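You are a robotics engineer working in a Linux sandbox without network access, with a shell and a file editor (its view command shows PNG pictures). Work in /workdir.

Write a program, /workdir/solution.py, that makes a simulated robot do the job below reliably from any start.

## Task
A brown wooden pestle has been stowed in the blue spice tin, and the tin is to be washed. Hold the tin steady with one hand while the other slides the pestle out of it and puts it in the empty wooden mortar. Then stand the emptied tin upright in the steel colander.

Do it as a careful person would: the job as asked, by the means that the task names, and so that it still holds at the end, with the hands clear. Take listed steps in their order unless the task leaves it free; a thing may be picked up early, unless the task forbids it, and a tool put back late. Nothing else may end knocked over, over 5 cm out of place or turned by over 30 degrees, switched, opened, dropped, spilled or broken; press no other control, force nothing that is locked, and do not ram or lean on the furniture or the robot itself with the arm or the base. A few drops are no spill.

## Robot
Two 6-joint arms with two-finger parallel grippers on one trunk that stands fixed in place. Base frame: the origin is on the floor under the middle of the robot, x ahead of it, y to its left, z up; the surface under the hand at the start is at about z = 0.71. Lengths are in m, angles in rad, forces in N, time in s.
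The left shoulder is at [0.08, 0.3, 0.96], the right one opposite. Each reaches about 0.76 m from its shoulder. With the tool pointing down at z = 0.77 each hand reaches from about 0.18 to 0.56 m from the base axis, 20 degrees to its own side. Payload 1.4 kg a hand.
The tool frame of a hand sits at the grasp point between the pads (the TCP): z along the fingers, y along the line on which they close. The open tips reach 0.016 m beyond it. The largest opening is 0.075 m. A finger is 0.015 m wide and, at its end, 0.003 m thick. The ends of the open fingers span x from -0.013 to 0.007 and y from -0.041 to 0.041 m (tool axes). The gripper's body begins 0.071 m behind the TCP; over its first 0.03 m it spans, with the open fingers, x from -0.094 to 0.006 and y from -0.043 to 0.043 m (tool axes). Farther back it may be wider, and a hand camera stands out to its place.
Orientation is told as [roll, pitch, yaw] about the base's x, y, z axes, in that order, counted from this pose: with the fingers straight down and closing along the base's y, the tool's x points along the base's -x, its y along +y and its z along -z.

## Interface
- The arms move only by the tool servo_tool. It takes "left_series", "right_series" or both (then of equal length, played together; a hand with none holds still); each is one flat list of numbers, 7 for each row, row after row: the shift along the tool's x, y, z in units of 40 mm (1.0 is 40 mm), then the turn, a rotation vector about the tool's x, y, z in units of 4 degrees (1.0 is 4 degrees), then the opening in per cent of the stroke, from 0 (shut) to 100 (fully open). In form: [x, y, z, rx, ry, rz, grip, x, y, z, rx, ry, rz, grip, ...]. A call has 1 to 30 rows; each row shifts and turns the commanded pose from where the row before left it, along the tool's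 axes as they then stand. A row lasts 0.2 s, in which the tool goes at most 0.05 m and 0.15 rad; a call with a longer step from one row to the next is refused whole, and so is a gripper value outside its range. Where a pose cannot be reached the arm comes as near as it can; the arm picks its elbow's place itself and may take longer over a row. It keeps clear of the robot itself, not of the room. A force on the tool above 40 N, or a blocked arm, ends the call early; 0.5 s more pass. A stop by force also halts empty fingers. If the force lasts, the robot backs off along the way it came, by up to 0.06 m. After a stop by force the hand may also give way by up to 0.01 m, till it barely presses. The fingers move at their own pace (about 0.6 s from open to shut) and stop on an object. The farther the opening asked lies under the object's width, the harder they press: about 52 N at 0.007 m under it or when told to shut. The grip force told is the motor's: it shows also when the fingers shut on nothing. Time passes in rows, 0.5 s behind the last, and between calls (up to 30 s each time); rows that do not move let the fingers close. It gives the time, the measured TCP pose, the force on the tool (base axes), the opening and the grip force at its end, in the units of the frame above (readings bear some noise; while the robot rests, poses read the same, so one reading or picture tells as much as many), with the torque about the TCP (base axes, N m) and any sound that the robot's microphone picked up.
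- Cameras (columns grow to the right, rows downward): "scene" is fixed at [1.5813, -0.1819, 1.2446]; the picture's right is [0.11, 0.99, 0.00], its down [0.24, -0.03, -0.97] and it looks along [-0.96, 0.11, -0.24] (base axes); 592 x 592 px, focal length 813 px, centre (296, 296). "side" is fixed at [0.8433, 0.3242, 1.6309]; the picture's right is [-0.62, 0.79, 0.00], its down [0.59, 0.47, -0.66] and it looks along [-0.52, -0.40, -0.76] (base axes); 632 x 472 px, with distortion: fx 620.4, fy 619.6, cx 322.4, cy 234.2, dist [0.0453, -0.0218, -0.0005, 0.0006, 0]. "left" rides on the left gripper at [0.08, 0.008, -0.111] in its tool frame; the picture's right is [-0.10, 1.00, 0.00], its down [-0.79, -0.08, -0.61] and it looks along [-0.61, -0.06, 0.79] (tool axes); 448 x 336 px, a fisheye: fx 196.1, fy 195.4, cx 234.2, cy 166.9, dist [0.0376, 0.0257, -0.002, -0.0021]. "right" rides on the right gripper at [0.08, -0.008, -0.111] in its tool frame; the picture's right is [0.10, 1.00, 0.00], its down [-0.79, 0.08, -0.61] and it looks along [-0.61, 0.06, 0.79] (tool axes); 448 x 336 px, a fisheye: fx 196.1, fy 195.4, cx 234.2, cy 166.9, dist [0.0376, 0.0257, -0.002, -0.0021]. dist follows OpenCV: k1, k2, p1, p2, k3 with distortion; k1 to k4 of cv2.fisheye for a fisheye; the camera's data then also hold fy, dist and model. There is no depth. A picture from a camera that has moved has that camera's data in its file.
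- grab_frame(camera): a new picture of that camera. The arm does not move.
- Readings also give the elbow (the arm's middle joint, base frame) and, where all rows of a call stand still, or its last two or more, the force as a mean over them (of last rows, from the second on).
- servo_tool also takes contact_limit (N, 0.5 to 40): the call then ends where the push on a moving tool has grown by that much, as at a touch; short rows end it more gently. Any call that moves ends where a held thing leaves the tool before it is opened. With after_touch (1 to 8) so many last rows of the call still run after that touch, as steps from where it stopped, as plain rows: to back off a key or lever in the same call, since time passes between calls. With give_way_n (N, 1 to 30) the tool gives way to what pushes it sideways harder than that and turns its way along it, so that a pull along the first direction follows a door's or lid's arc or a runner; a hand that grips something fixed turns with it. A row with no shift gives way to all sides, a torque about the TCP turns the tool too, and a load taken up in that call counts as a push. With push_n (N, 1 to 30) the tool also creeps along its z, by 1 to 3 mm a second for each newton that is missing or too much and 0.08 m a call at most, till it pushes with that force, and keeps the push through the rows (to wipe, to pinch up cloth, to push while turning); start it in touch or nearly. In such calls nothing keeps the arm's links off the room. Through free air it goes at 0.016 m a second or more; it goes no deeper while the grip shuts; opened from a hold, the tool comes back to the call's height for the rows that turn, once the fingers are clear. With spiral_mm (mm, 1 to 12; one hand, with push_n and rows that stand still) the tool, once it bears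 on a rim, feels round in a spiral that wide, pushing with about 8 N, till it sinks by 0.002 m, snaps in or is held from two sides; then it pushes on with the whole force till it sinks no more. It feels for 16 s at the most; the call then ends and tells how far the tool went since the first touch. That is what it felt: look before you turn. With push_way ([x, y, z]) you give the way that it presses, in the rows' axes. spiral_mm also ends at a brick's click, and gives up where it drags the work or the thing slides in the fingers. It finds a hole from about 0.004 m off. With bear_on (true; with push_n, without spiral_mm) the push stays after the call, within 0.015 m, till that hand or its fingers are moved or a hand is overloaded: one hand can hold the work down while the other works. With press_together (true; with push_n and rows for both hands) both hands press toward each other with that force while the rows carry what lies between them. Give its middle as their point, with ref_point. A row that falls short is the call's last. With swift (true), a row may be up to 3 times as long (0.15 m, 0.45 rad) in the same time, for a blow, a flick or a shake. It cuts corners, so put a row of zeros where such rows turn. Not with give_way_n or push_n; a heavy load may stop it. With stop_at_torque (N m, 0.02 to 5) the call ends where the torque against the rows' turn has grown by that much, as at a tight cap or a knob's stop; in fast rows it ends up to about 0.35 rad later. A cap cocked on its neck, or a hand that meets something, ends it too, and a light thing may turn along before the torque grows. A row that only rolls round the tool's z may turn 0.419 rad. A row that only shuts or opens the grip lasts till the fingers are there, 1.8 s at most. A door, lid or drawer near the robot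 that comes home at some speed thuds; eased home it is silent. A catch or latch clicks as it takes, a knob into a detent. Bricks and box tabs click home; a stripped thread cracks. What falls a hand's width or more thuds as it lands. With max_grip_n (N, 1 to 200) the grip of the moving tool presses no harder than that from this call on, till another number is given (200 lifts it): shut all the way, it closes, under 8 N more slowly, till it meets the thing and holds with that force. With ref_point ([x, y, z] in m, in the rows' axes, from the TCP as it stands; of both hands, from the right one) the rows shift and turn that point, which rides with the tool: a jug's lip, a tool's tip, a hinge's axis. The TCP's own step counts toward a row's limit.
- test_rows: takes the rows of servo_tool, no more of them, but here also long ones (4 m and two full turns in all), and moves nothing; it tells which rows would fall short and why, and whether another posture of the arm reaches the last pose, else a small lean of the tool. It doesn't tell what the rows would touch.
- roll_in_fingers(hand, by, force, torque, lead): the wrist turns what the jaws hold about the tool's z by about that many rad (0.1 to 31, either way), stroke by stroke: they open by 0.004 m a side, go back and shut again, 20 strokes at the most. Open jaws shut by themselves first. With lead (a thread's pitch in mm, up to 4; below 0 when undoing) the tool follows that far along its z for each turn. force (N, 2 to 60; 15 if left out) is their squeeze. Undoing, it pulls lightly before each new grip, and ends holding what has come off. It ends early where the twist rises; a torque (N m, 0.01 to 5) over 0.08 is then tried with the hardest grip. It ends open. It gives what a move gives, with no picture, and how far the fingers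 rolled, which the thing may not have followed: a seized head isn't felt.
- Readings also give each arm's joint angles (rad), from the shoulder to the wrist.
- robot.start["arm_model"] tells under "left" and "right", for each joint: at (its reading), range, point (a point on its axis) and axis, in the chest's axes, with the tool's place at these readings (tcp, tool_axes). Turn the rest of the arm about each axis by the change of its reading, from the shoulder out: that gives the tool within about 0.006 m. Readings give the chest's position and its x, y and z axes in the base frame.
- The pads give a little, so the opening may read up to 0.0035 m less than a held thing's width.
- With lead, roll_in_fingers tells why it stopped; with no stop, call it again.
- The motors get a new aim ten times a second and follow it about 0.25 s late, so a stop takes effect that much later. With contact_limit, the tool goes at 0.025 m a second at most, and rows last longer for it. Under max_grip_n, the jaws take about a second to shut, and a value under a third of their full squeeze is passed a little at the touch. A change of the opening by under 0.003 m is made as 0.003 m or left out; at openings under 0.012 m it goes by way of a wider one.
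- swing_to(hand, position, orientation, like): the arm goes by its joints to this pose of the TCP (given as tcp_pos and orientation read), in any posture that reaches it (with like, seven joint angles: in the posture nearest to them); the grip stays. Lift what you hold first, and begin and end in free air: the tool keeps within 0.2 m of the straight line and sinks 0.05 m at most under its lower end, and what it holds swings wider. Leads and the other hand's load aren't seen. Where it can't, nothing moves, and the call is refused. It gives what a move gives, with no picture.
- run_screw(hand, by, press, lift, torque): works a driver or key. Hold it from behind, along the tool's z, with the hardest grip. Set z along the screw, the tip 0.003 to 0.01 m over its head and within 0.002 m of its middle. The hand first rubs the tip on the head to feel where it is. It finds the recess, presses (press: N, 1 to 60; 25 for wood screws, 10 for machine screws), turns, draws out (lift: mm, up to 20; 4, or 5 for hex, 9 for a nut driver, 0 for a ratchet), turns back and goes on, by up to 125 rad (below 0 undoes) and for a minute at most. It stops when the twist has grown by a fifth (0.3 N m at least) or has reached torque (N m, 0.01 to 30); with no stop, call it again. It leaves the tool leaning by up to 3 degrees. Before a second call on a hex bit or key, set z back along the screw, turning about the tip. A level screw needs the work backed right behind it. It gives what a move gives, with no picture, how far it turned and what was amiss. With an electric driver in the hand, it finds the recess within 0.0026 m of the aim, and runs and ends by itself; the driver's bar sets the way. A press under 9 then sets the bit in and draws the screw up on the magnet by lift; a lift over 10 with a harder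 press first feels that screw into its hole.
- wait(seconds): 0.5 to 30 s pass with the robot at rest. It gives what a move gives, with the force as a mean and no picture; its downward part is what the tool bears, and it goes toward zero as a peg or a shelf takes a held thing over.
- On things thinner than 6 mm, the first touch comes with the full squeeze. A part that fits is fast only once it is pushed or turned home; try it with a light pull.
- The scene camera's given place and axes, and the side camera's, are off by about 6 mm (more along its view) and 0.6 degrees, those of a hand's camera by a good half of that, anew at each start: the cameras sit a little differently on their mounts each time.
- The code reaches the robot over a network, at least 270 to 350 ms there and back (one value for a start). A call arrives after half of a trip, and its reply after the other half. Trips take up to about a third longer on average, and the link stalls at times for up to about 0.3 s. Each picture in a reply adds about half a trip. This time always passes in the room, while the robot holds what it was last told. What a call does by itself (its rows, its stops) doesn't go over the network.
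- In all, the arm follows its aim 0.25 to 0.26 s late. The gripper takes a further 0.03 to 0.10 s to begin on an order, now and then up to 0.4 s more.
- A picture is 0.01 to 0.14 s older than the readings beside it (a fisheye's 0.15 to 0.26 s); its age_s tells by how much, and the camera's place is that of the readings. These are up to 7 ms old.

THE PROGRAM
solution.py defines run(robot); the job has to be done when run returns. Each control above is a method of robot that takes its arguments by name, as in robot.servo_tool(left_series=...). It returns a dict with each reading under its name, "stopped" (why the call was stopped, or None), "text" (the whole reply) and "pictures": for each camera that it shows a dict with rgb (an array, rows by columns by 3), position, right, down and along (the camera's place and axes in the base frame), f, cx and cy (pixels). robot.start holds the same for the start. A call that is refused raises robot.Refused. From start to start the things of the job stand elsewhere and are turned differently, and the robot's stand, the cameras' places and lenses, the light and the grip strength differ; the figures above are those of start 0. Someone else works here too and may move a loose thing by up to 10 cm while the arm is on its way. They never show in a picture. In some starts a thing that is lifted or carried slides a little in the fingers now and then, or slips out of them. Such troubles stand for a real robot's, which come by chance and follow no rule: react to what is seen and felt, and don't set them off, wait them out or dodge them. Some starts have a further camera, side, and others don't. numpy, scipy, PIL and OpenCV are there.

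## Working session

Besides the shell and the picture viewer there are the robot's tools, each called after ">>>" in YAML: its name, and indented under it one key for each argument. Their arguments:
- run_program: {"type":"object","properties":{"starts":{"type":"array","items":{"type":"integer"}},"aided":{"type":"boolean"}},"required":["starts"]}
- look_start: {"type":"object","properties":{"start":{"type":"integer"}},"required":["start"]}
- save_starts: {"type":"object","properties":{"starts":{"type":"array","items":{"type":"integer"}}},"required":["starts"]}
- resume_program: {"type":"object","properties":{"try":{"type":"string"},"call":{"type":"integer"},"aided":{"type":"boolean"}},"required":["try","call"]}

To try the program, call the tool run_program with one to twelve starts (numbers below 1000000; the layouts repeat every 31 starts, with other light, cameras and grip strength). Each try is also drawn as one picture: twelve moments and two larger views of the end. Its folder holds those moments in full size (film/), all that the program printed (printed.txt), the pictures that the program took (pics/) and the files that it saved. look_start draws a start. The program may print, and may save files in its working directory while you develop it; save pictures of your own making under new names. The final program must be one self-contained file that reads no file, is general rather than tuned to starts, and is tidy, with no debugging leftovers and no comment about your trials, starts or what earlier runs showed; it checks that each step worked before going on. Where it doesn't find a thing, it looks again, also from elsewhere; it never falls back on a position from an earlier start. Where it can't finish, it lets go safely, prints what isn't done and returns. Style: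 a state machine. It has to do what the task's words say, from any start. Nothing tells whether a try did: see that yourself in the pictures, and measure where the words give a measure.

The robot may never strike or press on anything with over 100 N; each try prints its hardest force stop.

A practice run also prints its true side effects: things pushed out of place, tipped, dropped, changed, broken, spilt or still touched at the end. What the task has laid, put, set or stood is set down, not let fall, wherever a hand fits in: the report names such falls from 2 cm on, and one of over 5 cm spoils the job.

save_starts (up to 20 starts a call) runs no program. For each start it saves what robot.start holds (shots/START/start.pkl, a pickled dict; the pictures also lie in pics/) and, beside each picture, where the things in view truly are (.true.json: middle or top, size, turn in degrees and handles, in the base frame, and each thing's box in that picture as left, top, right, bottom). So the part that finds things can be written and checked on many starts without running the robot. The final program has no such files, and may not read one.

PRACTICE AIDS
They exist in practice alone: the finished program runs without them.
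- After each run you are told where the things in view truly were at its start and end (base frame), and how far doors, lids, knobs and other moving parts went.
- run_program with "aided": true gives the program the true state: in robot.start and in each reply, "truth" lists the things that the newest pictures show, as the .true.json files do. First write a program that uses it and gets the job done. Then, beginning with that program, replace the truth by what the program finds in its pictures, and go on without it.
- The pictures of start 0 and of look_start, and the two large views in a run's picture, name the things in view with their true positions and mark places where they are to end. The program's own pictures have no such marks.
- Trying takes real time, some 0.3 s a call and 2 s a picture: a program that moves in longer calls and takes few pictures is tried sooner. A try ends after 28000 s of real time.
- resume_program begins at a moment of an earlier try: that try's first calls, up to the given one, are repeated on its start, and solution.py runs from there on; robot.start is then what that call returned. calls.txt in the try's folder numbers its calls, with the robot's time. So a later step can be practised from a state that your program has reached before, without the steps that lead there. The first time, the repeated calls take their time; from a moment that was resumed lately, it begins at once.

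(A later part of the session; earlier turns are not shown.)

```bash
cd /workdir; cat src/a_geom.py src/b_see.py
```

```text
from functools import cache
from itertools import combinations

import cv2
import numpy as np
from scipy.sparse.csgraph import dijkstra
from scipy.spatial.distance import cdist
from scipy.spatial.transform import Rotation

TABLE = 0.71
UP = np.array([0.0, 0.0, 1.0])
OPEN = 0.075
HANDS = ("left", "right")


# ---------------------------------------------------------------- geometry

def unit(v):
    return v / (np.linalg.norm(v, axis=-1, keepdims=True) + 1e-12)


def ramp(x, zero, one):
    return np.clip((x - zero) / (one - zero), 0.0, 1.0)


def turn(vector):
    return Rotation.from_rotvec(vector).as_matrix()


def turn_of(matrix):
    return Rotation.from_matrix(matrix).as_rotvec()


def heading(v):
    return np.degrees(np.arctan2(v[1], v[0]))


def level(azimuth):
    return np.array([np.cos(np.radians(azimuth)), np.sin(np.radians(azimuth)), 0.0])


def pointing(azimuth, pitch):
    """Tool axes with the fingers along an azimuth, pitched down, closing level (degrees)."""
    z = level(azimuth) * np.cos(np.radians(pitch)) - UP * np.sin(np.radians(pitch))
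    y = level(azimuth + 90)
    return np.column_stack([np.cross(y, z), y, z])


def leaning(azimuth, tilt):
    """The axes of a thing whose top leans that far toward the azimuth (degrees)."""
    return turn(np.radians(tilt) * level(azimuth + 90))


def along(corners, step):
    """Evenly spaced points on a polyline."""
    corners = np.asarray(corners, float)
    way = np.r_[0, np.cumsum(np.linalg.norm(np.diff(corners, axis=0), axis=1))]
    at = np.linspace(0, way[-1], max(2, int(way[-1] / step) + 1))
    return np.column_stack([np.interp(at, way, c) for c in corners.T])


def ring(radius, height, start=0.0, end=2 * np.pi, count=72):
    a = np.linspace(start, end, count, endpoint=False) + (end - start) / count / 2
    return np.column_stack([radius * np.cos(a), radius * np.sin(a), np.full(count, height)])


class Pose:
    """A place p and axes R in the base frame."""

    def __init__(self, p, R=np.eye(3)):
        self.p, self.R = np.array(p, float), np.array(R, float)

    def out(self, local):
        return self.p + np.asarray(local) @ self.R.T

    def into(self, points):
        return (np.asarray(points) - self.p) @ self.R

    def then(self, other):
        return Pose(self.out(other.p), self.R @ other.R)

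    def inverse(self):
        return Pose(-self.p @ self.R, self.R.T)

    def shifted(self, shift):
        return Pose(self.p + shift, self.R)

    def toward(self, other, part):
        return Pose(self.p + part * (other.p - self.p), turn(part * turn_of(other.R @ self.R.T)) @ self.R)

    @property
    def axis(self):
        return self.R[:, 2]

    @property
    def tilt(self):
        return np.degrees(np.arccos(np.clip(self.R[2, 2], -1, 1)))


class Body(Pose):
    """A pose to be fitted, with how far it may lie from its first guess (m and degrees)."""

    def __init__(self, pose, shift, angle):
        super().__init__(pose.p, pose.R)
        self.guess = Pose(pose.p, pose.R)
        self.spread = np.r_[np.broadcast_to(shift, 3), np.radians(np.broadcast_to(angle, 3))] + 1e-5


# ---------------------------------------------------------------- colours
# A colour is (log brightness, log red/green, log blue/green).

def colours(rgb):
    logs = np.log(rgb + 8.0)
    return np.log(rgb.mean(-1) + 8.0), logs[..., 0] - logs[..., 1], logs[..., 2] - logs[..., 1]


def blue(c):
    return ramp(c[2], 0.03, 0.18) * ramp(c[1] + c[2], 0.08, 0.24) * ramp(c[1], 0.5, 0.35)


def brown(c):
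    return ramp(c[1], 0.42, 0.60) * ramp(c[2], -0.15, -0.35)


def grey(c):
    return ramp(abs(c[1] - 0.04), 0.26, 0.14) * ramp(abs(c[2] + 0.02), 0.30, 0.16)


def blue_edge(inner, outer):
    return blue(inner) * ramp(inner[2] - outer[2] + 0.5 * np.minimum(inner[1] - outer[1], 0.2), 0.04, 0.2)


def brown_edge(inner, outer):
    return ramp(inner[1], 0.35, 0.55) * ramp(inner[1] - outer[1], 0.04, 0.22)


def hollow_edge(inner, outer):
    return ramp(inner[1], 0.25, 0.42) * ramp(outer[0] - inner[0], 0.08, 0.35)


def steel_edge(inner, outer):
    warmer = (outer[1] - outer[2]) - (inner[1] - inner[2])
    return grey(inner) * np.maximum(ramp(abs(warmer), 0.12, 0.45), 0.5 * ramp(inner[0] - outer[0], 0.2, 0.6))


def any_edge(inner, outer):
    return ramp(sum(abs(a - b) for a, b in zip(inner, outer)), 0.25, 0.7)


def finger_edge(inner, outer):
    warmer = (outer[1] - outer[2]) - (inner[1] - inner[2])
    return grey(inner) * ramp(inner[0], 5.0, 4.7) * np.maximum(ramp(warmer, 0.1, 0.4), ramp(outer[0] - inner[0], 0.2, 0.6))


# ---------------------------------------------------------------- things
# Things are turned about their own z, with the foot at the origin. For an eye in these axes, outlines() gives
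# curves as (points, a point on the inner side, edge test) and patches() gives (points, colour, weight).
# `wall` is the middle line (radius, height) of the solid part, which reaches `thick` to both sides of it.
# What is in a vessel rests on its `floor`, leans by about one of its `tilts` and shows through its `window`.

def silhouette(profile, eye, step):
    points = np.vstack([ring(r, h) for r, h in profile])
    ahead = unit(points.mean(0) - eye)
    across = unit(np.cross(ahead, [0.3, 0.2, 0.93]))
    rays = points - eye
    flat = np.column_stack([rays @ across, rays @ np.cross(ahead, across)]) / np.maximum(rays @ ahead, 1e-3)[:, None]
    hull = cv2.convexHull((1000 * flat).astype(np.float32), returnPoints=False).ravel()
    return along(points[np.r_[hull, hull[0]]], step)


class Thing:
    """Something that rests on the table, sits in a vessel or is carried."""
    rests = (0,)  # the tilts at which it can rest on the table

    def __init__(self, *vessels):
        self.vessels = vessels  # those that it fits into
        self.base = None  # the vessel or the hand that it goes with
        self.local = None  # its pose in the axes of that base
        self.holder = None  # the hand that grips it
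        self.stirred = True  # whether it may have been pushed since the last look
        self.seen = 0.0  # the share of its outline that the last look confirmed

    @property
    def pose(self):
        return self.base.pose.then(self.local) if self.base else self.local

    @pose.setter
    def pose(self, pose):
        self.local = self.base.pose.inverse().then(pose) if self.base else Pose(pose.p, pose.R)

    @property
    def carried(self):
        return self.base is not None and (self.base is self.holder or self.base.carried)

    @property
    def standing(self):
        return self.base is None and self.local is not None and self.local.tilt < 10

    def put(self, pose, base=None):
        self.base, self.stirred = base, True
        self.pose = pose

    def body(self):
        """The pose for a fit, with how far the thing may have shifted and turned since the last look."""
        if self.carried:
            return Body(self.pose, 0.008, 4.0)
        if self.standing:
            return Body(self.pose, np.multiply((1, 1, 0), 0.03 if self.stirred else 0.003), 0.0)
        return Body(self.pose, (0.006, 0.006, 0.002), 4.0) if self.stirred else Body(self.pose, 0.001, 0.3)

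    def contains(self, thing):
        """Whether the thing's foot is in this vessel, with its top uppermost."""
        foot = self.pose.into(thing.pose.p)
        return np.hypot(foot[0], foot[1]) < self.radius and 0.0 < foot[2] + 0.01 < self.height + 0.02 and thing.pose.tilt < 75

    def hides(self, points, eye):
        """Which points lie in this vessel where the eye does not see them through its window."""
        points, eye = self.pose.into(points), self.pose.into(eye)
        inside = (np.hypot(points[..., 0], points[..., 1]) < self.radius) & (points[..., 2] < self.height + 0.01)
        part = (self.height - points[..., 2]) / np.maximum(eye[2] - points[..., 2], 1e-3)
        crossing = points + part[..., None] * (eye - points)
        return inside & (np.hypot(crossing[..., 0], crossing[..., 1]) >= self.window)

    @property
    def middle(self):
        return self.pose.out([0, 0, self.height / 2])

    def off_axis(self, points):
        """How far the points lie from the thing's middle line."""
        local = self.pose.into(points)
        return np.linalg.norm(local - np.clip(local[..., 2:], 0.0, self.height) * UP, axis=-1)

    def balls(self):
        return np.vstack([np.column_stack([ring(self.radius, h, count=10), np.full(10, 0.003)])
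                          for h in np.linspace(0, self.height, 8)])

    def gap(self, balls):
        """The least distance between these balls and the thing."""
        local = self.pose.into(balls[:, :3])
        flat = np.column_stack([np.hypot(local[:, 0], local[:, 1]), local[:, 2]])[:, None] - self.wall[:-1]
        edges = np.diff(self.wall, axis=0)
        part = np.clip((flat * edges).sum(-1) / (edges ** 2).sum(-1), 0, 1)
        return (np.linalg.norm(flat - part[..., None] * edges, axis=-1).min(1) - balls[:, 3]).min() - self.thick


class Tin(Thing):
    name, radius, height, label = "tin", 0.036, 0.16, 0.14
    floor, tilts, window, rests = 0.004, (0,), 0.0, (0, 90)
    opening = OPEN
    wall, thick = np.array([(0, 0), (radius, 0), (radius, height)]), 0.0

    def outlines(self, eye):
        facing = np.arctan2(eye[1], eye[0])
        half = np.arccos(min(0.99, self.radius / np.hypot(eye[0], eye[1])))
        middle = np.array([0, 0, self.label / 2])
        curves = []
        for a in (facing - half, facing + half):
            x, y = self.radius * np.cos(a), self.radius * np.sin(a)
            curves.append((along([(x, y, 0.008), (x, y, self.label - 0.005)], 0.004), middle, blue_edge))
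        for h in (0.003, self.label):
            arc = ring(self.radius, h, facing - 0.85 * half, facing + 0.85 * half, 18)
            curves.append((arc, arc * [1, 1, 0] + middle, blue_edge))
        return curves

    def patches(self, eye):
        facing = np.arctan2(eye[1], eye[0])
        front = np.vstack([ring(self.radius, h, facing - 1.0, facing + 1.0, 4) for h in np.linspace(0.015, 0.125, 6)])
        return [(front, blue, 1.0), (silhouette([(0.055, -0.02), (0.055, 0.16)], eye, 0.025), blue, -0.8)]


class Pestle(Thing):
    name, radius, height = "pestle", 0.020, 0.224
    opening, rests = 0.065, (90,)
    profile = [(0.009, 0.0), (0.017, 0.007), (0.0215, 0.02), (0.022, 0.1), (0.0203, 0.218), (0.014, 0.224)]
    wall, thick = np.array([(0, 0.02), (0, height - 0.02)]), 0.022

    def outlines(self, eye):
        points = silhouette(self.profile, eye, 0.004)
        return [(points, points * [0, 0, 0.9] + [0, 0, 0.011], brown_edge)]

    def patches(self, eye):
        inside = silhouette([(0.008, 0.012), (0.008, self.height - 0.012)], eye, 0.02)
        return [(inside, brown, 1.0), (silhouette([(0.038, -0.012), (0.036, self.height + 0.012)], eye, 0.02), brown, -1.0)]


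class Mortar(Thing):
    name, radius, height, mouth = "mortar", 0.078, 0.103, 0.061
    floor, tilts, window = 0.027, (30, 48), 0.0
    profile = [(0.052, 0.0), (0.061, 0.012), (0.068, 0.035), (0.073, 0.065), (0.077, 0.092), (0.074, 0.100)]
    wall, thick = np.array([(0, 0.018), (0.05, 0.018), (0.062, 0.045), (0.069, 0.094)]), 0.009

    def outlines(self, eye):
        curves = [(silhouette(self.profile, eye, 0.008), np.array([0, 0, 0.05]), brown_edge)]
        if eye[2] > self.height + 0.2 * np.hypot(eye[0], eye[1]):
            curves.append((ring(self.mouth, 0.101, count=48), np.array([0, 0, 0.101]), hollow_edge))
        return curves

    def patches(self, eye):
        inside = np.vstack([silhouette([(0.04, 0.01), (0.066, 0.092)], eye, 0.02), ring(0.03, 0.06, count=6)])
        return [(inside, brown, 1.0), (silhouette([(0.075, -0.015), (0.1, 0.115)], eye, 0.025), brown, -0.8)]


class Colander(Thing):
    """Its wall has a brim as wide as the handles, whichever way they point."""
    name, radius, height = "colander", 0.118, 0.120
    floor, tilts, window = 0.022, (0, 35, 55, 75), 0.108
    wall, thick = np.array([(0, 0.022), (0.055, 0.022), (0.09, 0.05), (0.108, 0.085), (0.116, 0.119), (0.147, 0.122)]), 0.003

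    def outlines(self, eye):
        return [(ring(self.radius, self.height), np.array([0, 0, self.height]), steel_edge)]

    def patches(self, eye):
        inside = np.vstack([ring(0.1, self.height, count=24), ring(0.05, self.height, count=8)])
        return [(inside, grey, 1.0), (ring(0.14, self.height, count=32), grey, -1.0)]


class Mouth:
    """The bare band round the tin's open end, in the tin's axes."""
    vessels = ()

    def outlines(self, eye):
        return [(ring(Tin.radius, Tin.height, count=40), np.array([0, 0, Tin.height - 0.01]), any_edge)]


class Fingers:
    """The edges of a hand's open fingers that its own camera sees, in the tool's axes."""
    vessels = ()
    inner = [(-0.001, 0.0375, 0.0145), (-0.007, 0.0375, 0.012), (-0.021, 0.0375, -0.004), (-0.039, 0.0385, -0.024)]
    outer = [(0.005, 0.0413, 0.012), (0.005, 0.0442, -0.005), (0.005, 0.0532, -0.030), (0.005, 0.0592, -0.045)]

    def outlines(self, eye):
        return [(along(np.multiply(edge, [1, side, 1]), 0.003), np.array([0.005, side * 0.040, -0.03]), finger_edge)
                for edge in (self.inner, self.outer) for side in (-1, 1)]


# ---------------------------------------------------------------- pictures

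class View:
    """A picture whose camera rides at `mount` on `body`."""

    def __init__(self, picture, body, mount):
        self.lens, self.body, self.mount = picture, body, mount
        self.screen, self.maps = None, {}
        self.rgb = cv2.GaussianBlur(picture["rgb"].astype(np.float32), (0, 0), 0.6)
        self.soft = cv2.GaussianBlur(self.rgb, (0, 0), 1.2)
        self.focal = picture["f"]

    @property
    def camera(self):
        return self.body.then(self.mount)

    def project(self, points):
        lens, q = self.lens, self.camera.into(points)
        k = lens.get("dist")
        if lens.get("model") == "fisheye":
            r = np.hypot(q[..., 0], q[..., 1]) + 1e-12
            a = np.minimum(np.arctan2(r, q[..., 2]), 1.6)
            scale = a * (1 + a ** 2 * np.polyval(k[::-1], a ** 2)) / r
            x, y = q[..., 0] * scale, q[..., 1] * scale
        else:
            x, y = (np.clip(q[..., i] / np.maximum(q[..., 2], 1e-3), -1.5, 1.5) for i in (0, 1))
            if k is not None:
                rr = x * x + y * y
                scale = 1 + rr * (k[0] + rr * (k[1] + rr * k[4]))
                x, y = (x * scale + 2 * k[2] * x * y + k[3] * (rr + 2 * x * x),
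                        y * scale + 2 * k[3] * x * y + k[2] * (rr + 2 * y * y))
        return np.stack([self.focal * x + lens["cx"], lens.get("fy", self.focal) * y + lens["cy"]], -1)

    def sample(self, image, pixels):
        flat = pixels.reshape(-1, pixels.shape[-2], 2).astype(np.float32)
        values = cv2.remap(image, flat[..., 0], flat[..., 1], cv2.INTER_LINEAR, borderMode=cv2.BORDER_REPLICATE)
        return values.reshape(pixels.shape[:-1] + image.shape[2:])

    def map(self, colour):
        if colour not in self.maps:
            self.maps[colour] = colour(colours(self.soft)).astype(np.float32)
        return self.maps[colour]

    def shows(self, points, pixels, vessels):
        """Which points lie in the picture and are hidden neither by the robot nor in these vessels."""
        rows, columns = self.rgb.shape[:2]
        seen = (pixels > 3).all(-1) & (pixels < [columns - 4, rows - 4]).all(-1)
        if self.lens.get("model") == "fisheye":
            seen &= np.hypot(pixels[..., 0] - self.lens["cx"], pixels[..., 1] - self.lens["cy"]) < 1.12 * self.focal
        if self.screen is not None:
            far = np.linalg.norm(points - self.camera.p, axis=-1)
            spot = np.clip(pixels.astype(int), 0, [columns - 1, rows - 1])
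            seen &= far < self.screen[spot[..., 1], spot[..., 0]]
        for vessel in vessels:
            seen &= ~vessel.hides(points, self.camera.p)
        return seen

    def hide_behind(self, balls):
        """Notes for each pixel how far off the nearest of these balls is."""
        self.screen = np.full(self.rgb.shape[:2], 9.0, np.float32)
        far = np.linalg.norm(balls[:, :3] - self.camera.p, axis=1)
        pixels = self.project(balls[:, :3])
        ahead = self.camera.into(balls[:, :3])[:, 2] > 0.02
        for i in np.argsort(-far):
            if ahead[i]:
                size = int(self.focal * balls[i, 3] / far[i]) + 3
                cv2.circle(self.screen, tuple(int(v) for v in pixels[i]), size, float(far[i]) - 0.05, -1)


class Sighting:
    """The outline of one shape, at one body, in one view. It may lie `slack` (m) from where it is expected."""

    def __init__(self, view, shape, body, slack):
        self.view, self.shape, self.body, self.slack = view, shape, body, slack
        self.scale = view.focal / np.linalg.norm(body.p - view.camera.p)  # pixels to the metre
        self.offset = np.zeros(2)
        self.support, self.count = 0.0, 0

    def trace(self):
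        """The visible outline as it is expected: own points, pixels, outward normals and edge tests."""
        view, parts = self.view, []
        for points, inner, test in self.shape.outlines(self.body.into(view.camera.p)):
            world = self.body.out(points)
            pixels = view.project(world)
            normals = unit(np.gradient(pixels, axis=0))[:, ::-1] * [1, -1]
            inward = view.project(self.body.out(points + 0.1 * (inner - points))) - pixels
            normals *= -np.sign((normals * inward).sum(1, keepdims=True))
            keep = view.shows(world, pixels + self.offset, self.shape.vessels)
            if keep.any():
                parts.append((points[keep], pixels[keep] + self.offset, normals[keep], test))
        return parts

    def slide(self, reach):
        """Slides the outline over the picture by up to `reach` pixels to where it fits best."""
        steps = np.arange(-int(reach / 2), int(reach / 2) + 1) * 2.0
        shifts = np.stack(np.meshgrid(steps, steps), -1).reshape(-1, 1, 2)
        score = np.zeros(len(shifts))
        for _, pixels, normals, test in self.trace():
            inner, outer = (colours(self.view.sample(self.view.soft, pixels + shifts + d * normals)) for d in (-2.5, 2.5))
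            score += test(inner, outer).sum(1)
        score *= 1 - 0.15 * (shifts[:, 0] ** 2).sum(1) / reach ** 2
        self.offset = shifts[score.argmax(), 0] if score.max() > 0 else np.zeros(2)

    def measure(self, reach):
        """Finds, across each point of the outline, the best edge within `reach` pixels."""
        way = np.arange(-reach - 3.5, reach + 3.6, 0.5)
        found = []
        for points, pixels, normals, test in self.trace():
            rgb = self.view.sample(self.view.rgb, pixels[:, None] + way[:, None] * normals[:, None])
            last = len(way) - 7

            def at(shift):
                return rgb[:, 7 + shift:last + shift]

            change = at(2) + at(1) - at(-1) - at(-2)
            slope = np.sqrt(((change - 0.6 * change.mean(-1, keepdims=True)) ** 2).sum(-1))
            fit = test(colours((at(-3) + at(-5)) / 2), colours((at(3) + at(5)) / 2))
            peak = np.zeros_like(fit)
            peak[:, 1:-1] = (slope[:, 1:-1] >= slope[:, :-2]) & (slope[:, 1:-1] > slope[:, 2:])
            fit = fit * peak * slope / (slope + 12)
            best = np.clip((fit * (1 - 0.4 * (way[7:last] / reach) ** 2)).argmax(1), 1, last - 9)
            each = np.arange(len(best))
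            a, b, c = (slope[each, best + d] for d in (-1, 0, 1))
            across = way[7 + best] + 0.5 * np.clip((a - c) / np.minimum(2 * (a - 2 * b + c), -1e-6), -0.5, 0.5)
            found.append((points, pixels + across[:, None] * normals, normals, ramp(fit[each, best], 0.1, 0.5)))
        self.offset = np.zeros(2)
        self.count = sum(len(part[0]) for part in found)
        if found:
            self.points, self.edges, self.normals, self.weights = map(np.concatenate, zip(*found))

    def misses(self, shift=0.0):
        """How many pixels the outline lies beside the edges found."""
        return ((self.view.project(self.body.out(self.points) + shift) - self.edges) * self.normals).sum(1)


def adjust(sightings, tolerance):
    """Moves the bodies of things and cameras so that the outlines meet their edges."""
    bodies = list({id(b): b for s in sightings for b in (s.body, s.view.body)}.values())
    slot = {id(b): np.arange(6 * i, 6 * i + 6) for i, b in enumerate(bodies)}
    firmness = np.concatenate([b.spread for b in bodies]) ** -2.0
    for _ in range(4):
        normal = np.diag(firmness)
        pull = -firmness * np.concatenate([np.r_[b.p - b.guess.p, turn_of(b.R @ b.guess.R.T)] for b in bodies])
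        for s in sightings:
            if not s.count:
                continue
            miss = s.misses()
            slope = np.column_stack([s.misses(d) - miss for d in 1e-5 * np.eye(3)]) / 1e-5
            world = s.body.out(s.points)
            rows = np.hstack([slope, np.cross(world - s.body.p, slope), -slope, -np.cross(world - s.view.body.p, slope)])
            weight = s.weights / (1 + (miss / tolerance) ** 2) ** 2 / max(1.5, tolerance) ** 2
            both = np.r_[slot[id(s.body)], slot[id(s.view.body)]]
            normal[np.ix_(both, both)] += rows.T @ (weight[:, None] * rows)
            pull[both] -= rows.T @ (weight * miss)
        step = np.linalg.solve(normal, pull)
        for b in bodies:
            b.p, b.R = b.p + step[slot[id(b)][:3]], turn(step[slot[id(b)][3:]]) @ b.R


def fit(sightings):
    """Fits the sightings together and notes how many points of each outline lie on their edge."""
    for s in sightings:
        s.slide(np.clip(s.slack * s.scale + 1.5 * s.view.focal * s.view.body.spread[3:].max(), 4, 44))
    for way, reach, tolerances in ((0.008, 6, (40, 15, 6)), (0.008, 6, (6, 3)), (0, 6, (3,)), (0, 4, (2,)), (0, 3, (1.5,))):
        for s in sightings:
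            s.measure(int(np.clip(way * s.scale, reach, 14)))
        for tolerance in tolerances:
            adjust(sightings, tolerance)
    for s in sightings:
        s.support = (s.weights * (abs(s.misses()) < 1.5)).sum() if s.count else 0.0


def search(views, shape, spots, R=np.eye(3)):
    """How well the views show the shape's colours with its foot at each of the spots and its axes as R."""
    total, shown = np.zeros(len(spots)), np.zeros(len(spots))
    cells = np.floor(spots[:, :2] / 0.12) @ [1, 1000]
    for view in views:
        for cell in np.unique(cells):
            here = cells == cell
            score, share = 0.0, 1.0
            for points, colour, weight in shape.patches((view.camera.p - spots[here].mean(0)) @ R):
                world = spots[here, None] + points @ R.T
                pixels = view.project(world)
                seen = view.shows(world, pixels, shape.vessels)
                values = view.sample(view.map(colour), pixels)
                score = score + weight * (values * seen).sum(1) / np.maximum(seen.sum(1), 1)
                share = np.minimum(share, seen.mean(1))
            total[here] += score * share
            shown[here] += share
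    return total / (shown + 0.5)
```

```bash
cd /workdir; cat src/c_arm.py src/d_hand.py src/e_world.py
```

```text
# ---------------------------------------------------------------- the robot's shape

def balls_on(corners, radius):
    points = along(corners, 0.7 * radius)
    return np.column_stack([points, np.full(len(points), radius)])


@cache
def hand_balls(width):
    """Balls (x, y, z, r) that fill a hand, in the tool's axes."""
    parts = []
    for z, back in zip((0.013, 0.005, -0.005, -0.017, -0.030, -0.043, -0.056),
                       (-0.007, -0.012, -0.019, -0.029, -0.040, -0.058, -0.085)):
        r = np.interp(z, [-0.056, -0.005, 0.013], [0.012, 0.005, 0.003])
        for side in (-1, 1):
            parts.append(balls_on([(0.006 - r, side * (width / 2 + r), z), (back, side * (width / 2 + r), z)], r))
    for x in np.linspace(-0.085, -0.003, 6):
        parts.append(balls_on([(x, -0.036, -0.072), (x, 0.036, -0.072)], 0.012))
    parts += [balls_on([(-0.044, 0, -0.1), (-0.044, 0, -0.18)], 0.031), balls_on([(-0.1, 0, -0.16), (-0.1, 0, -0.17)], 0.055),
              balls_on([(-0.014, 0, -0.118), (0.08, 0, -0.118)], 0.008), balls_on([(0.088, -0.007, -0.119), (0.088, 0.007, -0.119)], 0.016)]
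    return np.vstack(parts)


def placed(balls, pose):
    return np.column_stack([pose.out(balls[:, :3]), balls[:, 3]])


def apart(these, those):
    return (cdist(these[:, :3], those[:, :3]) - these[:, 3:] - those[:, 3]).min()


class Chain:
    """The joints of one arm."""

    def __init__(self, model, chest):
        used = [i for i, axis in enumerate(model["axis"]) if np.any(axis)]
        self.used = used
        self.rest = np.array(model["at"])[used]
        self.limits = np.array(model["range"])[used]
        self.points = chest.out(np.array(model["point"])[used])
        self.axes = unit(np.array(model["axis"])[used] @ chest.R.T)
        self.tool = chest.then(Pose(model["tcp"], Rotation.from_matrix(np.transpose(model["tool_axes"])).as_matrix()))

    def forward(self, angles):
        """The tool's pose and each joint's point and axis."""
        moved, points, axes = Pose(np.zeros(3)), [], []
        for R, point, axis in zip(turn(self.axes * (angles - self.rest)[:, None]), self.points, self.axes):
            points.append(moved.out(point))
            axes.append(moved.R @ axis)
            moved = moved.then(Pose(point - R @ point, R))
        return moved.then(self.tool), np.array(points), np.array(axes)

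    def solve(self, goal, angles=None, margin=1.0):
        """Joint angles that reach the goal with the elbow bent and clear of the joints' ends, or None."""
        angles = self.rest.copy() if angles is None else angles.copy()
        for _ in range(25):
            tool, points, axes = self.forward(angles)
            miss = np.r_[goal.p - tool.p, 0.2 * turn_of(goal.R @ tool.R.T)]
            if np.linalg.norm(miss) < 1e-4:
                return angles if self.bend(points) > 0.02 * margin else None
            slope = np.vstack([np.cross(axes, tool.p - points).T, 0.2 * axes.T])
            step = np.linalg.solve(slope.T @ slope + 1e-4 * np.eye(len(angles)), slope.T @ miss)
            angles = np.clip(angles + step / max(1.0, 2 * abs(step).max()), *(self.limits + np.multiply(margin, (0.1, -0.1))).T)
        return None

    @staticmethod
    def bend(points):
        """The share by which the arm, with its joints at these points, is shorter than when stretched."""
        return 1 - np.linalg.norm(points[3] - points[1]) / np.linalg.norm(np.diff(points[1:4], axis=0), axis=1).sum()

    def cramp(self, angles):
        """Grows quickly as a joint nears its end or the arm its full stretch."""
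        return 3 * np.exp(-abs(self.limits - angles[:, None]).min() / 0.1) + 2 * np.exp(-self.bend(self.forward(angles)[1]) / 0.015)

    def balls(self, angles):
        return balls_on(self.forward(angles)[1][1:5], 0.04)


# ---------------------------------------------------------------- moving

class Trouble(Exception):
    """A step did not work."""


def row(step, opening):
    return [*(step.p / 0.04), *(np.degrees(turn_of(step.R)) / 4), 100 * opening / OPEN]


def span(a, b):
    """How far two poses lie apart (m), a turn counting as a way."""
    return max(np.linalg.norm(b.p - a.p), 0.28 * np.linalg.norm(turn_of(b.R @ a.R.T)))


class Hand:
    """One arm: what it reads, where it truly is, and how it is moved."""
    PLAY = np.array([0.004, 0.012, 0.0045, 0.0045, 0.005, 0.0045])  # how far friction lets a joint trail its aim

    def __init__(self, robot, name):
        self.robot, self.name = robot, name
        chest = Pose(robot.start["chest position"], np.transpose(robot.start["chest axes"]))
        self.chain = Chain(robot.start["arm_model"][name], chest)
        self.side = side = 1 if name == "left" else -1
        self.park = Pose(chest.out([0.30, side * 0.32, 0.09]), pointing(-side * 15, 65))
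        self.error = Pose(np.zeros(3))  # the true pose against the read one, as last seen
        self.looks = []  # the joint angles and the error at each look
        self.trail = np.zeros(6)
        self.opening = OPEN
        self.holds = self.mount = None
        self.failed = []  # grips that did not work
        self.read(robot.start)

    def read(self, reply):
        name = self.name
        axes = Rotation.from_euler("xyz", reply[name + "_orientation"]).as_matrix() @ np.diag([-1.0, 1.0, -1.0])
        self.reading = Pose(reply[name + "_tcp_pos"], axes)
        self.angles = np.array(reply[name + "_joint angles"])[self.chain.used]
        self.width = reply[name + "_grip_width"]
        self.shape = hand_balls(self.width)

    def true(self, reading):
        return Pose(reading.p + self.error.p, self.error.R @ reading.R)

    @property
    def pose(self):
        return self.true(self.reading)

    @pose.setter
    def pose(self, seen):
        self.error = Pose(seen.p - self.reading.p, seen.R @ self.reading.R.T)
        self.looks = [*self.looks, (self.angles, self.error)]

    def body(self):
        """The pose for a fit, with the error that was seen in the most similar posture.
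        The more the joints have turned since the last look, the less sure it is."""
        change = 1.0
        if self.looks:
            turned = np.array([abs(self.angles - angles).max() for angles, _ in self.looks])
            change = min(change, 2 * turned[-1])
            self.error = self.looks[-1 if turned[-1] < turned.min() + 0.2 else turned.argmin()][1]
        return Body(self.pose, 0.002 + 0.005 * change, 0.5 + 2.0 * change)

    def outward(self, point):
        """The heading from the shoulder to the point."""
        return heading(point - self.chain.points[0])

    def solve(self, pose, near=None, margin=1.0):
        return self.chain.solve(Pose(pose.p - self.error.p, self.error.R.T @ pose.R), near, margin)

    def balls(self, angles=None):
        pose = self.pose if angles is None else self.true(self.chain.forward(angles)[0])
        return np.vstack([self.chain.balls(self.angles if angles is None else angles), placed(self.shape, pose)])

    def send(self, rows, **options):
        reply = self.robot.servo_tool(**{self.name + "_series": [float(v) for r in rows for v in r]}, **options)
        self.read(reply)
        return reply["stopped"] or next((text for key, text in reply.items() if "out of reach" in key), None)

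    def grips(self, thing):
        """Whether the fingers stand as far apart as the thing is wide."""
        return -0.011 < self.width - 2 * thing.radius < 0.006 and self.opening == 0.0

    def grip(self, opening):
        self.opening = opening
        self.send([row(Pose(np.zeros(3)), opening)] * 3)

    def line(self, goals, pace):
        """Joint angles along straight lines through the goals, `pace` (m) apart."""
        path, last = [self.angles], self.pose
        for goal in goals:
            count = int(span(last, goal) / pace) + 1
            for i in range(count):
                path.append(self.solve(last.toward(goal, (i + 1) / count), path[-1], margin=0.0))
                if path[-1] is None:
                    raise Trouble(f"the {self.name} hand cannot reach {np.round(goal.p, 2)}")
            last = goal
        return path[1:]

    def follow(self, path, **options):
        """Runs along the joint angles, leading each joint by as much as it trails. Returns why it stopped, or None."""
        moved, trail, rows = self.angles, self.trail, []
        aim = self.chain.forward(moved + trail)[0]
        for angles, after in zip(path, [*path[1:], path[-1]]):
            going = abs(after - moved) > 0.003
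            trail = np.where(going, np.sign(after - moved) * self.PLAY, trail)
            moved = np.where(going, angles, moved)
            last, aim = aim, self.chain.forward(moved + trail)[0]
            poses = [last.toward(aim, part) for part in np.linspace(0, 1, int(span(last, aim) / 0.04) + 2)]
            rows += [row(a.inverse().then(b), self.opening) for a, b in zip(poses, poses[1:])]
        stopped = None
        while rows and not stopped:
            stopped, rows = self.send(rows[:30], **options), rows[30:]
        self.trail = trail * (not stopped)
        if not stopped and span(self.reading, self.chain.forward(path[-1])[0]) > 0.035:
            return "it did not get there"
        return stopped


# ---------------------------------------------------------------- the scene

def camera_pose(picture):
    axes = np.column_stack([picture["right"], picture["down"], picture["along"]])
    return Pose(picture["position"], Rotation.from_matrix(axes).as_matrix())


def grid(middle, reach, step=0.01):
    x, y = np.meshgrid(*(np.arange(-int(r / step), int(r / step) + 1) * step for r in np.broadcast_to(reach, 2)))
    return middle + np.column_stack([x.ravel(), y.ravel(), np.zeros(x.size)])


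def snapshot(objects):
    return [(each, dict(vars(each))) for each in objects]


def restore(saved):
    for each, fields in saved:
        vars(each).update(fields)


class Scene:
    """Where the things and the hands are, as the cameras show it."""
    WHOLE_TABLE = grid(np.array([0.57, 0.0, TABLE]), (0.33, 0.6))
    SURE, LIKELY, FOUND = 0.33, 0.24, 0.15  # shares of a thing's outline

    def __init__(self, robot, hands):
        self.robot, self.hands = robot, hands
        self.mortar, self.colander = Mortar(), Colander()
        self.tin = Tin(self.mortar, self.colander)
        self.pestle = Pestle(self.tin, self.mortar, self.colander)
        self.things = self.mortar, self.colander, self.tin, self.pestle
        pictures = robot.start["pictures"]
        self.fixed = {name: Body(camera_pose(pictures[name]), 0.006, 0.5) for name in pictures if name not in HANDS}
        for hand in hands:
            self.learn_mount(hand, pictures[hand.name])

    @staticmethod
    def learn_mount(hand, picture):
        """Finds where the hand's camera sits from where it sees the open fingers."""
        origin = Pose(np.zeros(3))
        hand.mount = Body(hand.reading.inverse().then(camera_pose(picture)), 0.003, 0.4)
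        fit([Sighting(View(picture, hand.mount, origin), Fingers(), Body(origin, 0, 0), 0.006)])

    def views(self, hands):
        """New pictures from the fixed cameras and from those of these hands."""
        cameras = [(name, body, Pose(np.zeros(3))) for name, body in self.fixed.items()]
        cameras += [(hand.name, hand.body(), hand.mount) for hand in hands]
        robot = np.vstack([hand.balls() for hand in self.hands])
        views = {}
        for name, body, mount in cameras:
            views[name] = View(self.robot.grab_frame(camera=name)["pictures"][name], body, mount)
            views[name].hide_behind(robot)
        return views

    def other(self, hand):
        return self.hands[1 - self.hands.index(hand)]

    def refine(self, views):
        """Fits the things and the hands to the views."""
        sightings = {}
        for thing in self.things:
            body = thing.body()
            sightings[thing] = [Sighting(view, thing, body, 0.025 if thing.carried else 0.015) for view in views.values()]
        fit(sum(sightings.values(), []))
        for hand in self.hands:
            if hand.name in views:
                hand.pose = views[hand.name].body
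        for thing, its in sightings.items():
            thing.pose, thing.stirred = its[0].body, False
            thing.seen = sum(s.support for s in its) / (sum(s.count for s in its) + 20)

    def stir(self, thing):
        """Notes that the thing, and so whatever is in it, may have been pushed."""
        for each in self.things:
            each.stirred |= thing in (each, each.base)

    def settle(self, thing, views, guesses):
        """Tries guesses (pose, base) for a thing in turn, and takes one only where the views bear it out clearly better."""
        parts = [*self.things, *self.hands, *(view.body for view in views.values())]
        first = best = snapshot(parts)
        to_beat = max(self.LIKELY, 1.2 * thing.seen)
        for pose, base in guesses:
            thing.put(pose, base)
            self.stir(thing)
            self.refine(views)
            if thing.seen > to_beat:
                best, to_beat = snapshot(parts), 1.2 * thing.seen
            restore(first)
        restore(best)

    def guesses(self, thing, views):
        """Where the colours suggest that the thing is: in each vessel, standing on the table or lying on it."""
        kinds = [(vessel, grid(vessel.pose.out([0, 0, vessel.floor]), 0.7 * vessel.radius), vessel.tilts) for vessel in thing.vessels]
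        kinds += [(None, self.WHOLE_TABLE[::2 if tilt else 1], [tilt]) for tilt in thing.rests]
        for base, spots, tilts in kinds:
            found = []
            for R in (leaning(azimuth, tilt) for tilt in tilts for azimuth in range(0, 360 if tilt else 1, 20)):
                feet = spots + thing.radius * np.hypot(R[0, 2], R[1, 2]) * UP
                scores = search(views.values(), thing, feet, R)
                if base:
                    scores *= base.off_axis(feet + thing.height / 2 * R[:, 2]) < 0.7 * base.radius
                found.append((scores.max(), Pose(feet[scores.argmax()], R)))
            score, pose = max(found, key=lambda pair: pair[0])
            if score > 0.15:
                yield pose, base

    def turn_mouth_right(self, views):
        """The tin's label looks the same either way round; the open end is the one with the bare band."""
        def support(pose):
            sightings = [Sighting(view, Mouth(), Body(pose, 0, 0), 0.0) for view in views.values()]
            for sighting in sightings:
                sighting.measure(2)
            return sum(sighting.weights.sum() for sighting in sightings if sighting.count)

        tin = self.tin
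        tin.pose = max(tin.pose, tin.pose.then(Pose((tin.label + 0.003) * UP, leaning(0, 180))), key=support)

    def update(self, views):
        """Fits everything to the views, and follows a standing thing whose colours show that it was shifted."""
        self.refine(views)
        for thing in self.things:
            if thing.standing and not thing.holder:
                spots = grid(thing.pose.p, 0.13)
                scores = search(views.values(), thing, spots)
                if scores.max() > max(0.2, scores[thing.off_axis(spots) < 0.012].max() + 0.05):
                    self.settle(thing, views, [(Pose(spots[scores.argmax()]), None)])

    def look(self, hand):
        """Brings the things and this hand up to date."""
        views, thing = self.views([hand]), hand.holds
        self.update(views)
        if thing and thing.carried and thing.seen < self.LIKELY:
            swings = [Pose(np.zeros(3), leaning(0, angle)) for angle in (15, -15, 30, -30)]
            self.settle(thing, views, [(hand.pose.then(swing).then(thing.local), hand) for swing in swings])

    def survey(self):
        """Looks all over the table for whatever no hand holds. Returns the names of the things not found."""
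        views = self.views(self.hands)
        if self.pestle.local is None:
            for thing in (self.mortar, self.colander, self.tin):
                thing.put(Pose(self.WHOLE_TABLE[search(views.values(), thing, self.WHOLE_TABLE).argmax()]))
            self.pestle.put(self.tin.pose.shifted(self.tin.floor * UP), self.tin)
        self.refine(views)
        self.update(views)
        for thing in self.things:
            if thing.seen < self.SURE and not thing.holder:
                self.settle(thing, views, self.guesses(thing, views))
        if self.tin.pose.tilt > 20 and not self.tin.holder:
            self.turn_mouth_right(views)
        missing = [thing.name for thing in self.things if thing.seen < self.FOUND and not thing.holder]
        if not missing:
            self.fixed = {name: Body(body, 0.0005, 0.03) for name, body in self.fixed.items()}
        return missing

    def room(self, balls, ignoring=()):
        """The least distance between these balls and the table or a thing that is not carried."""
        gaps = [thing.gap(balls) for thing in self.things if not thing.carried and thing not in ignoring]
        return min((balls[:, 2] - balls[:, 3]).min() - TABLE, *gaps)
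```

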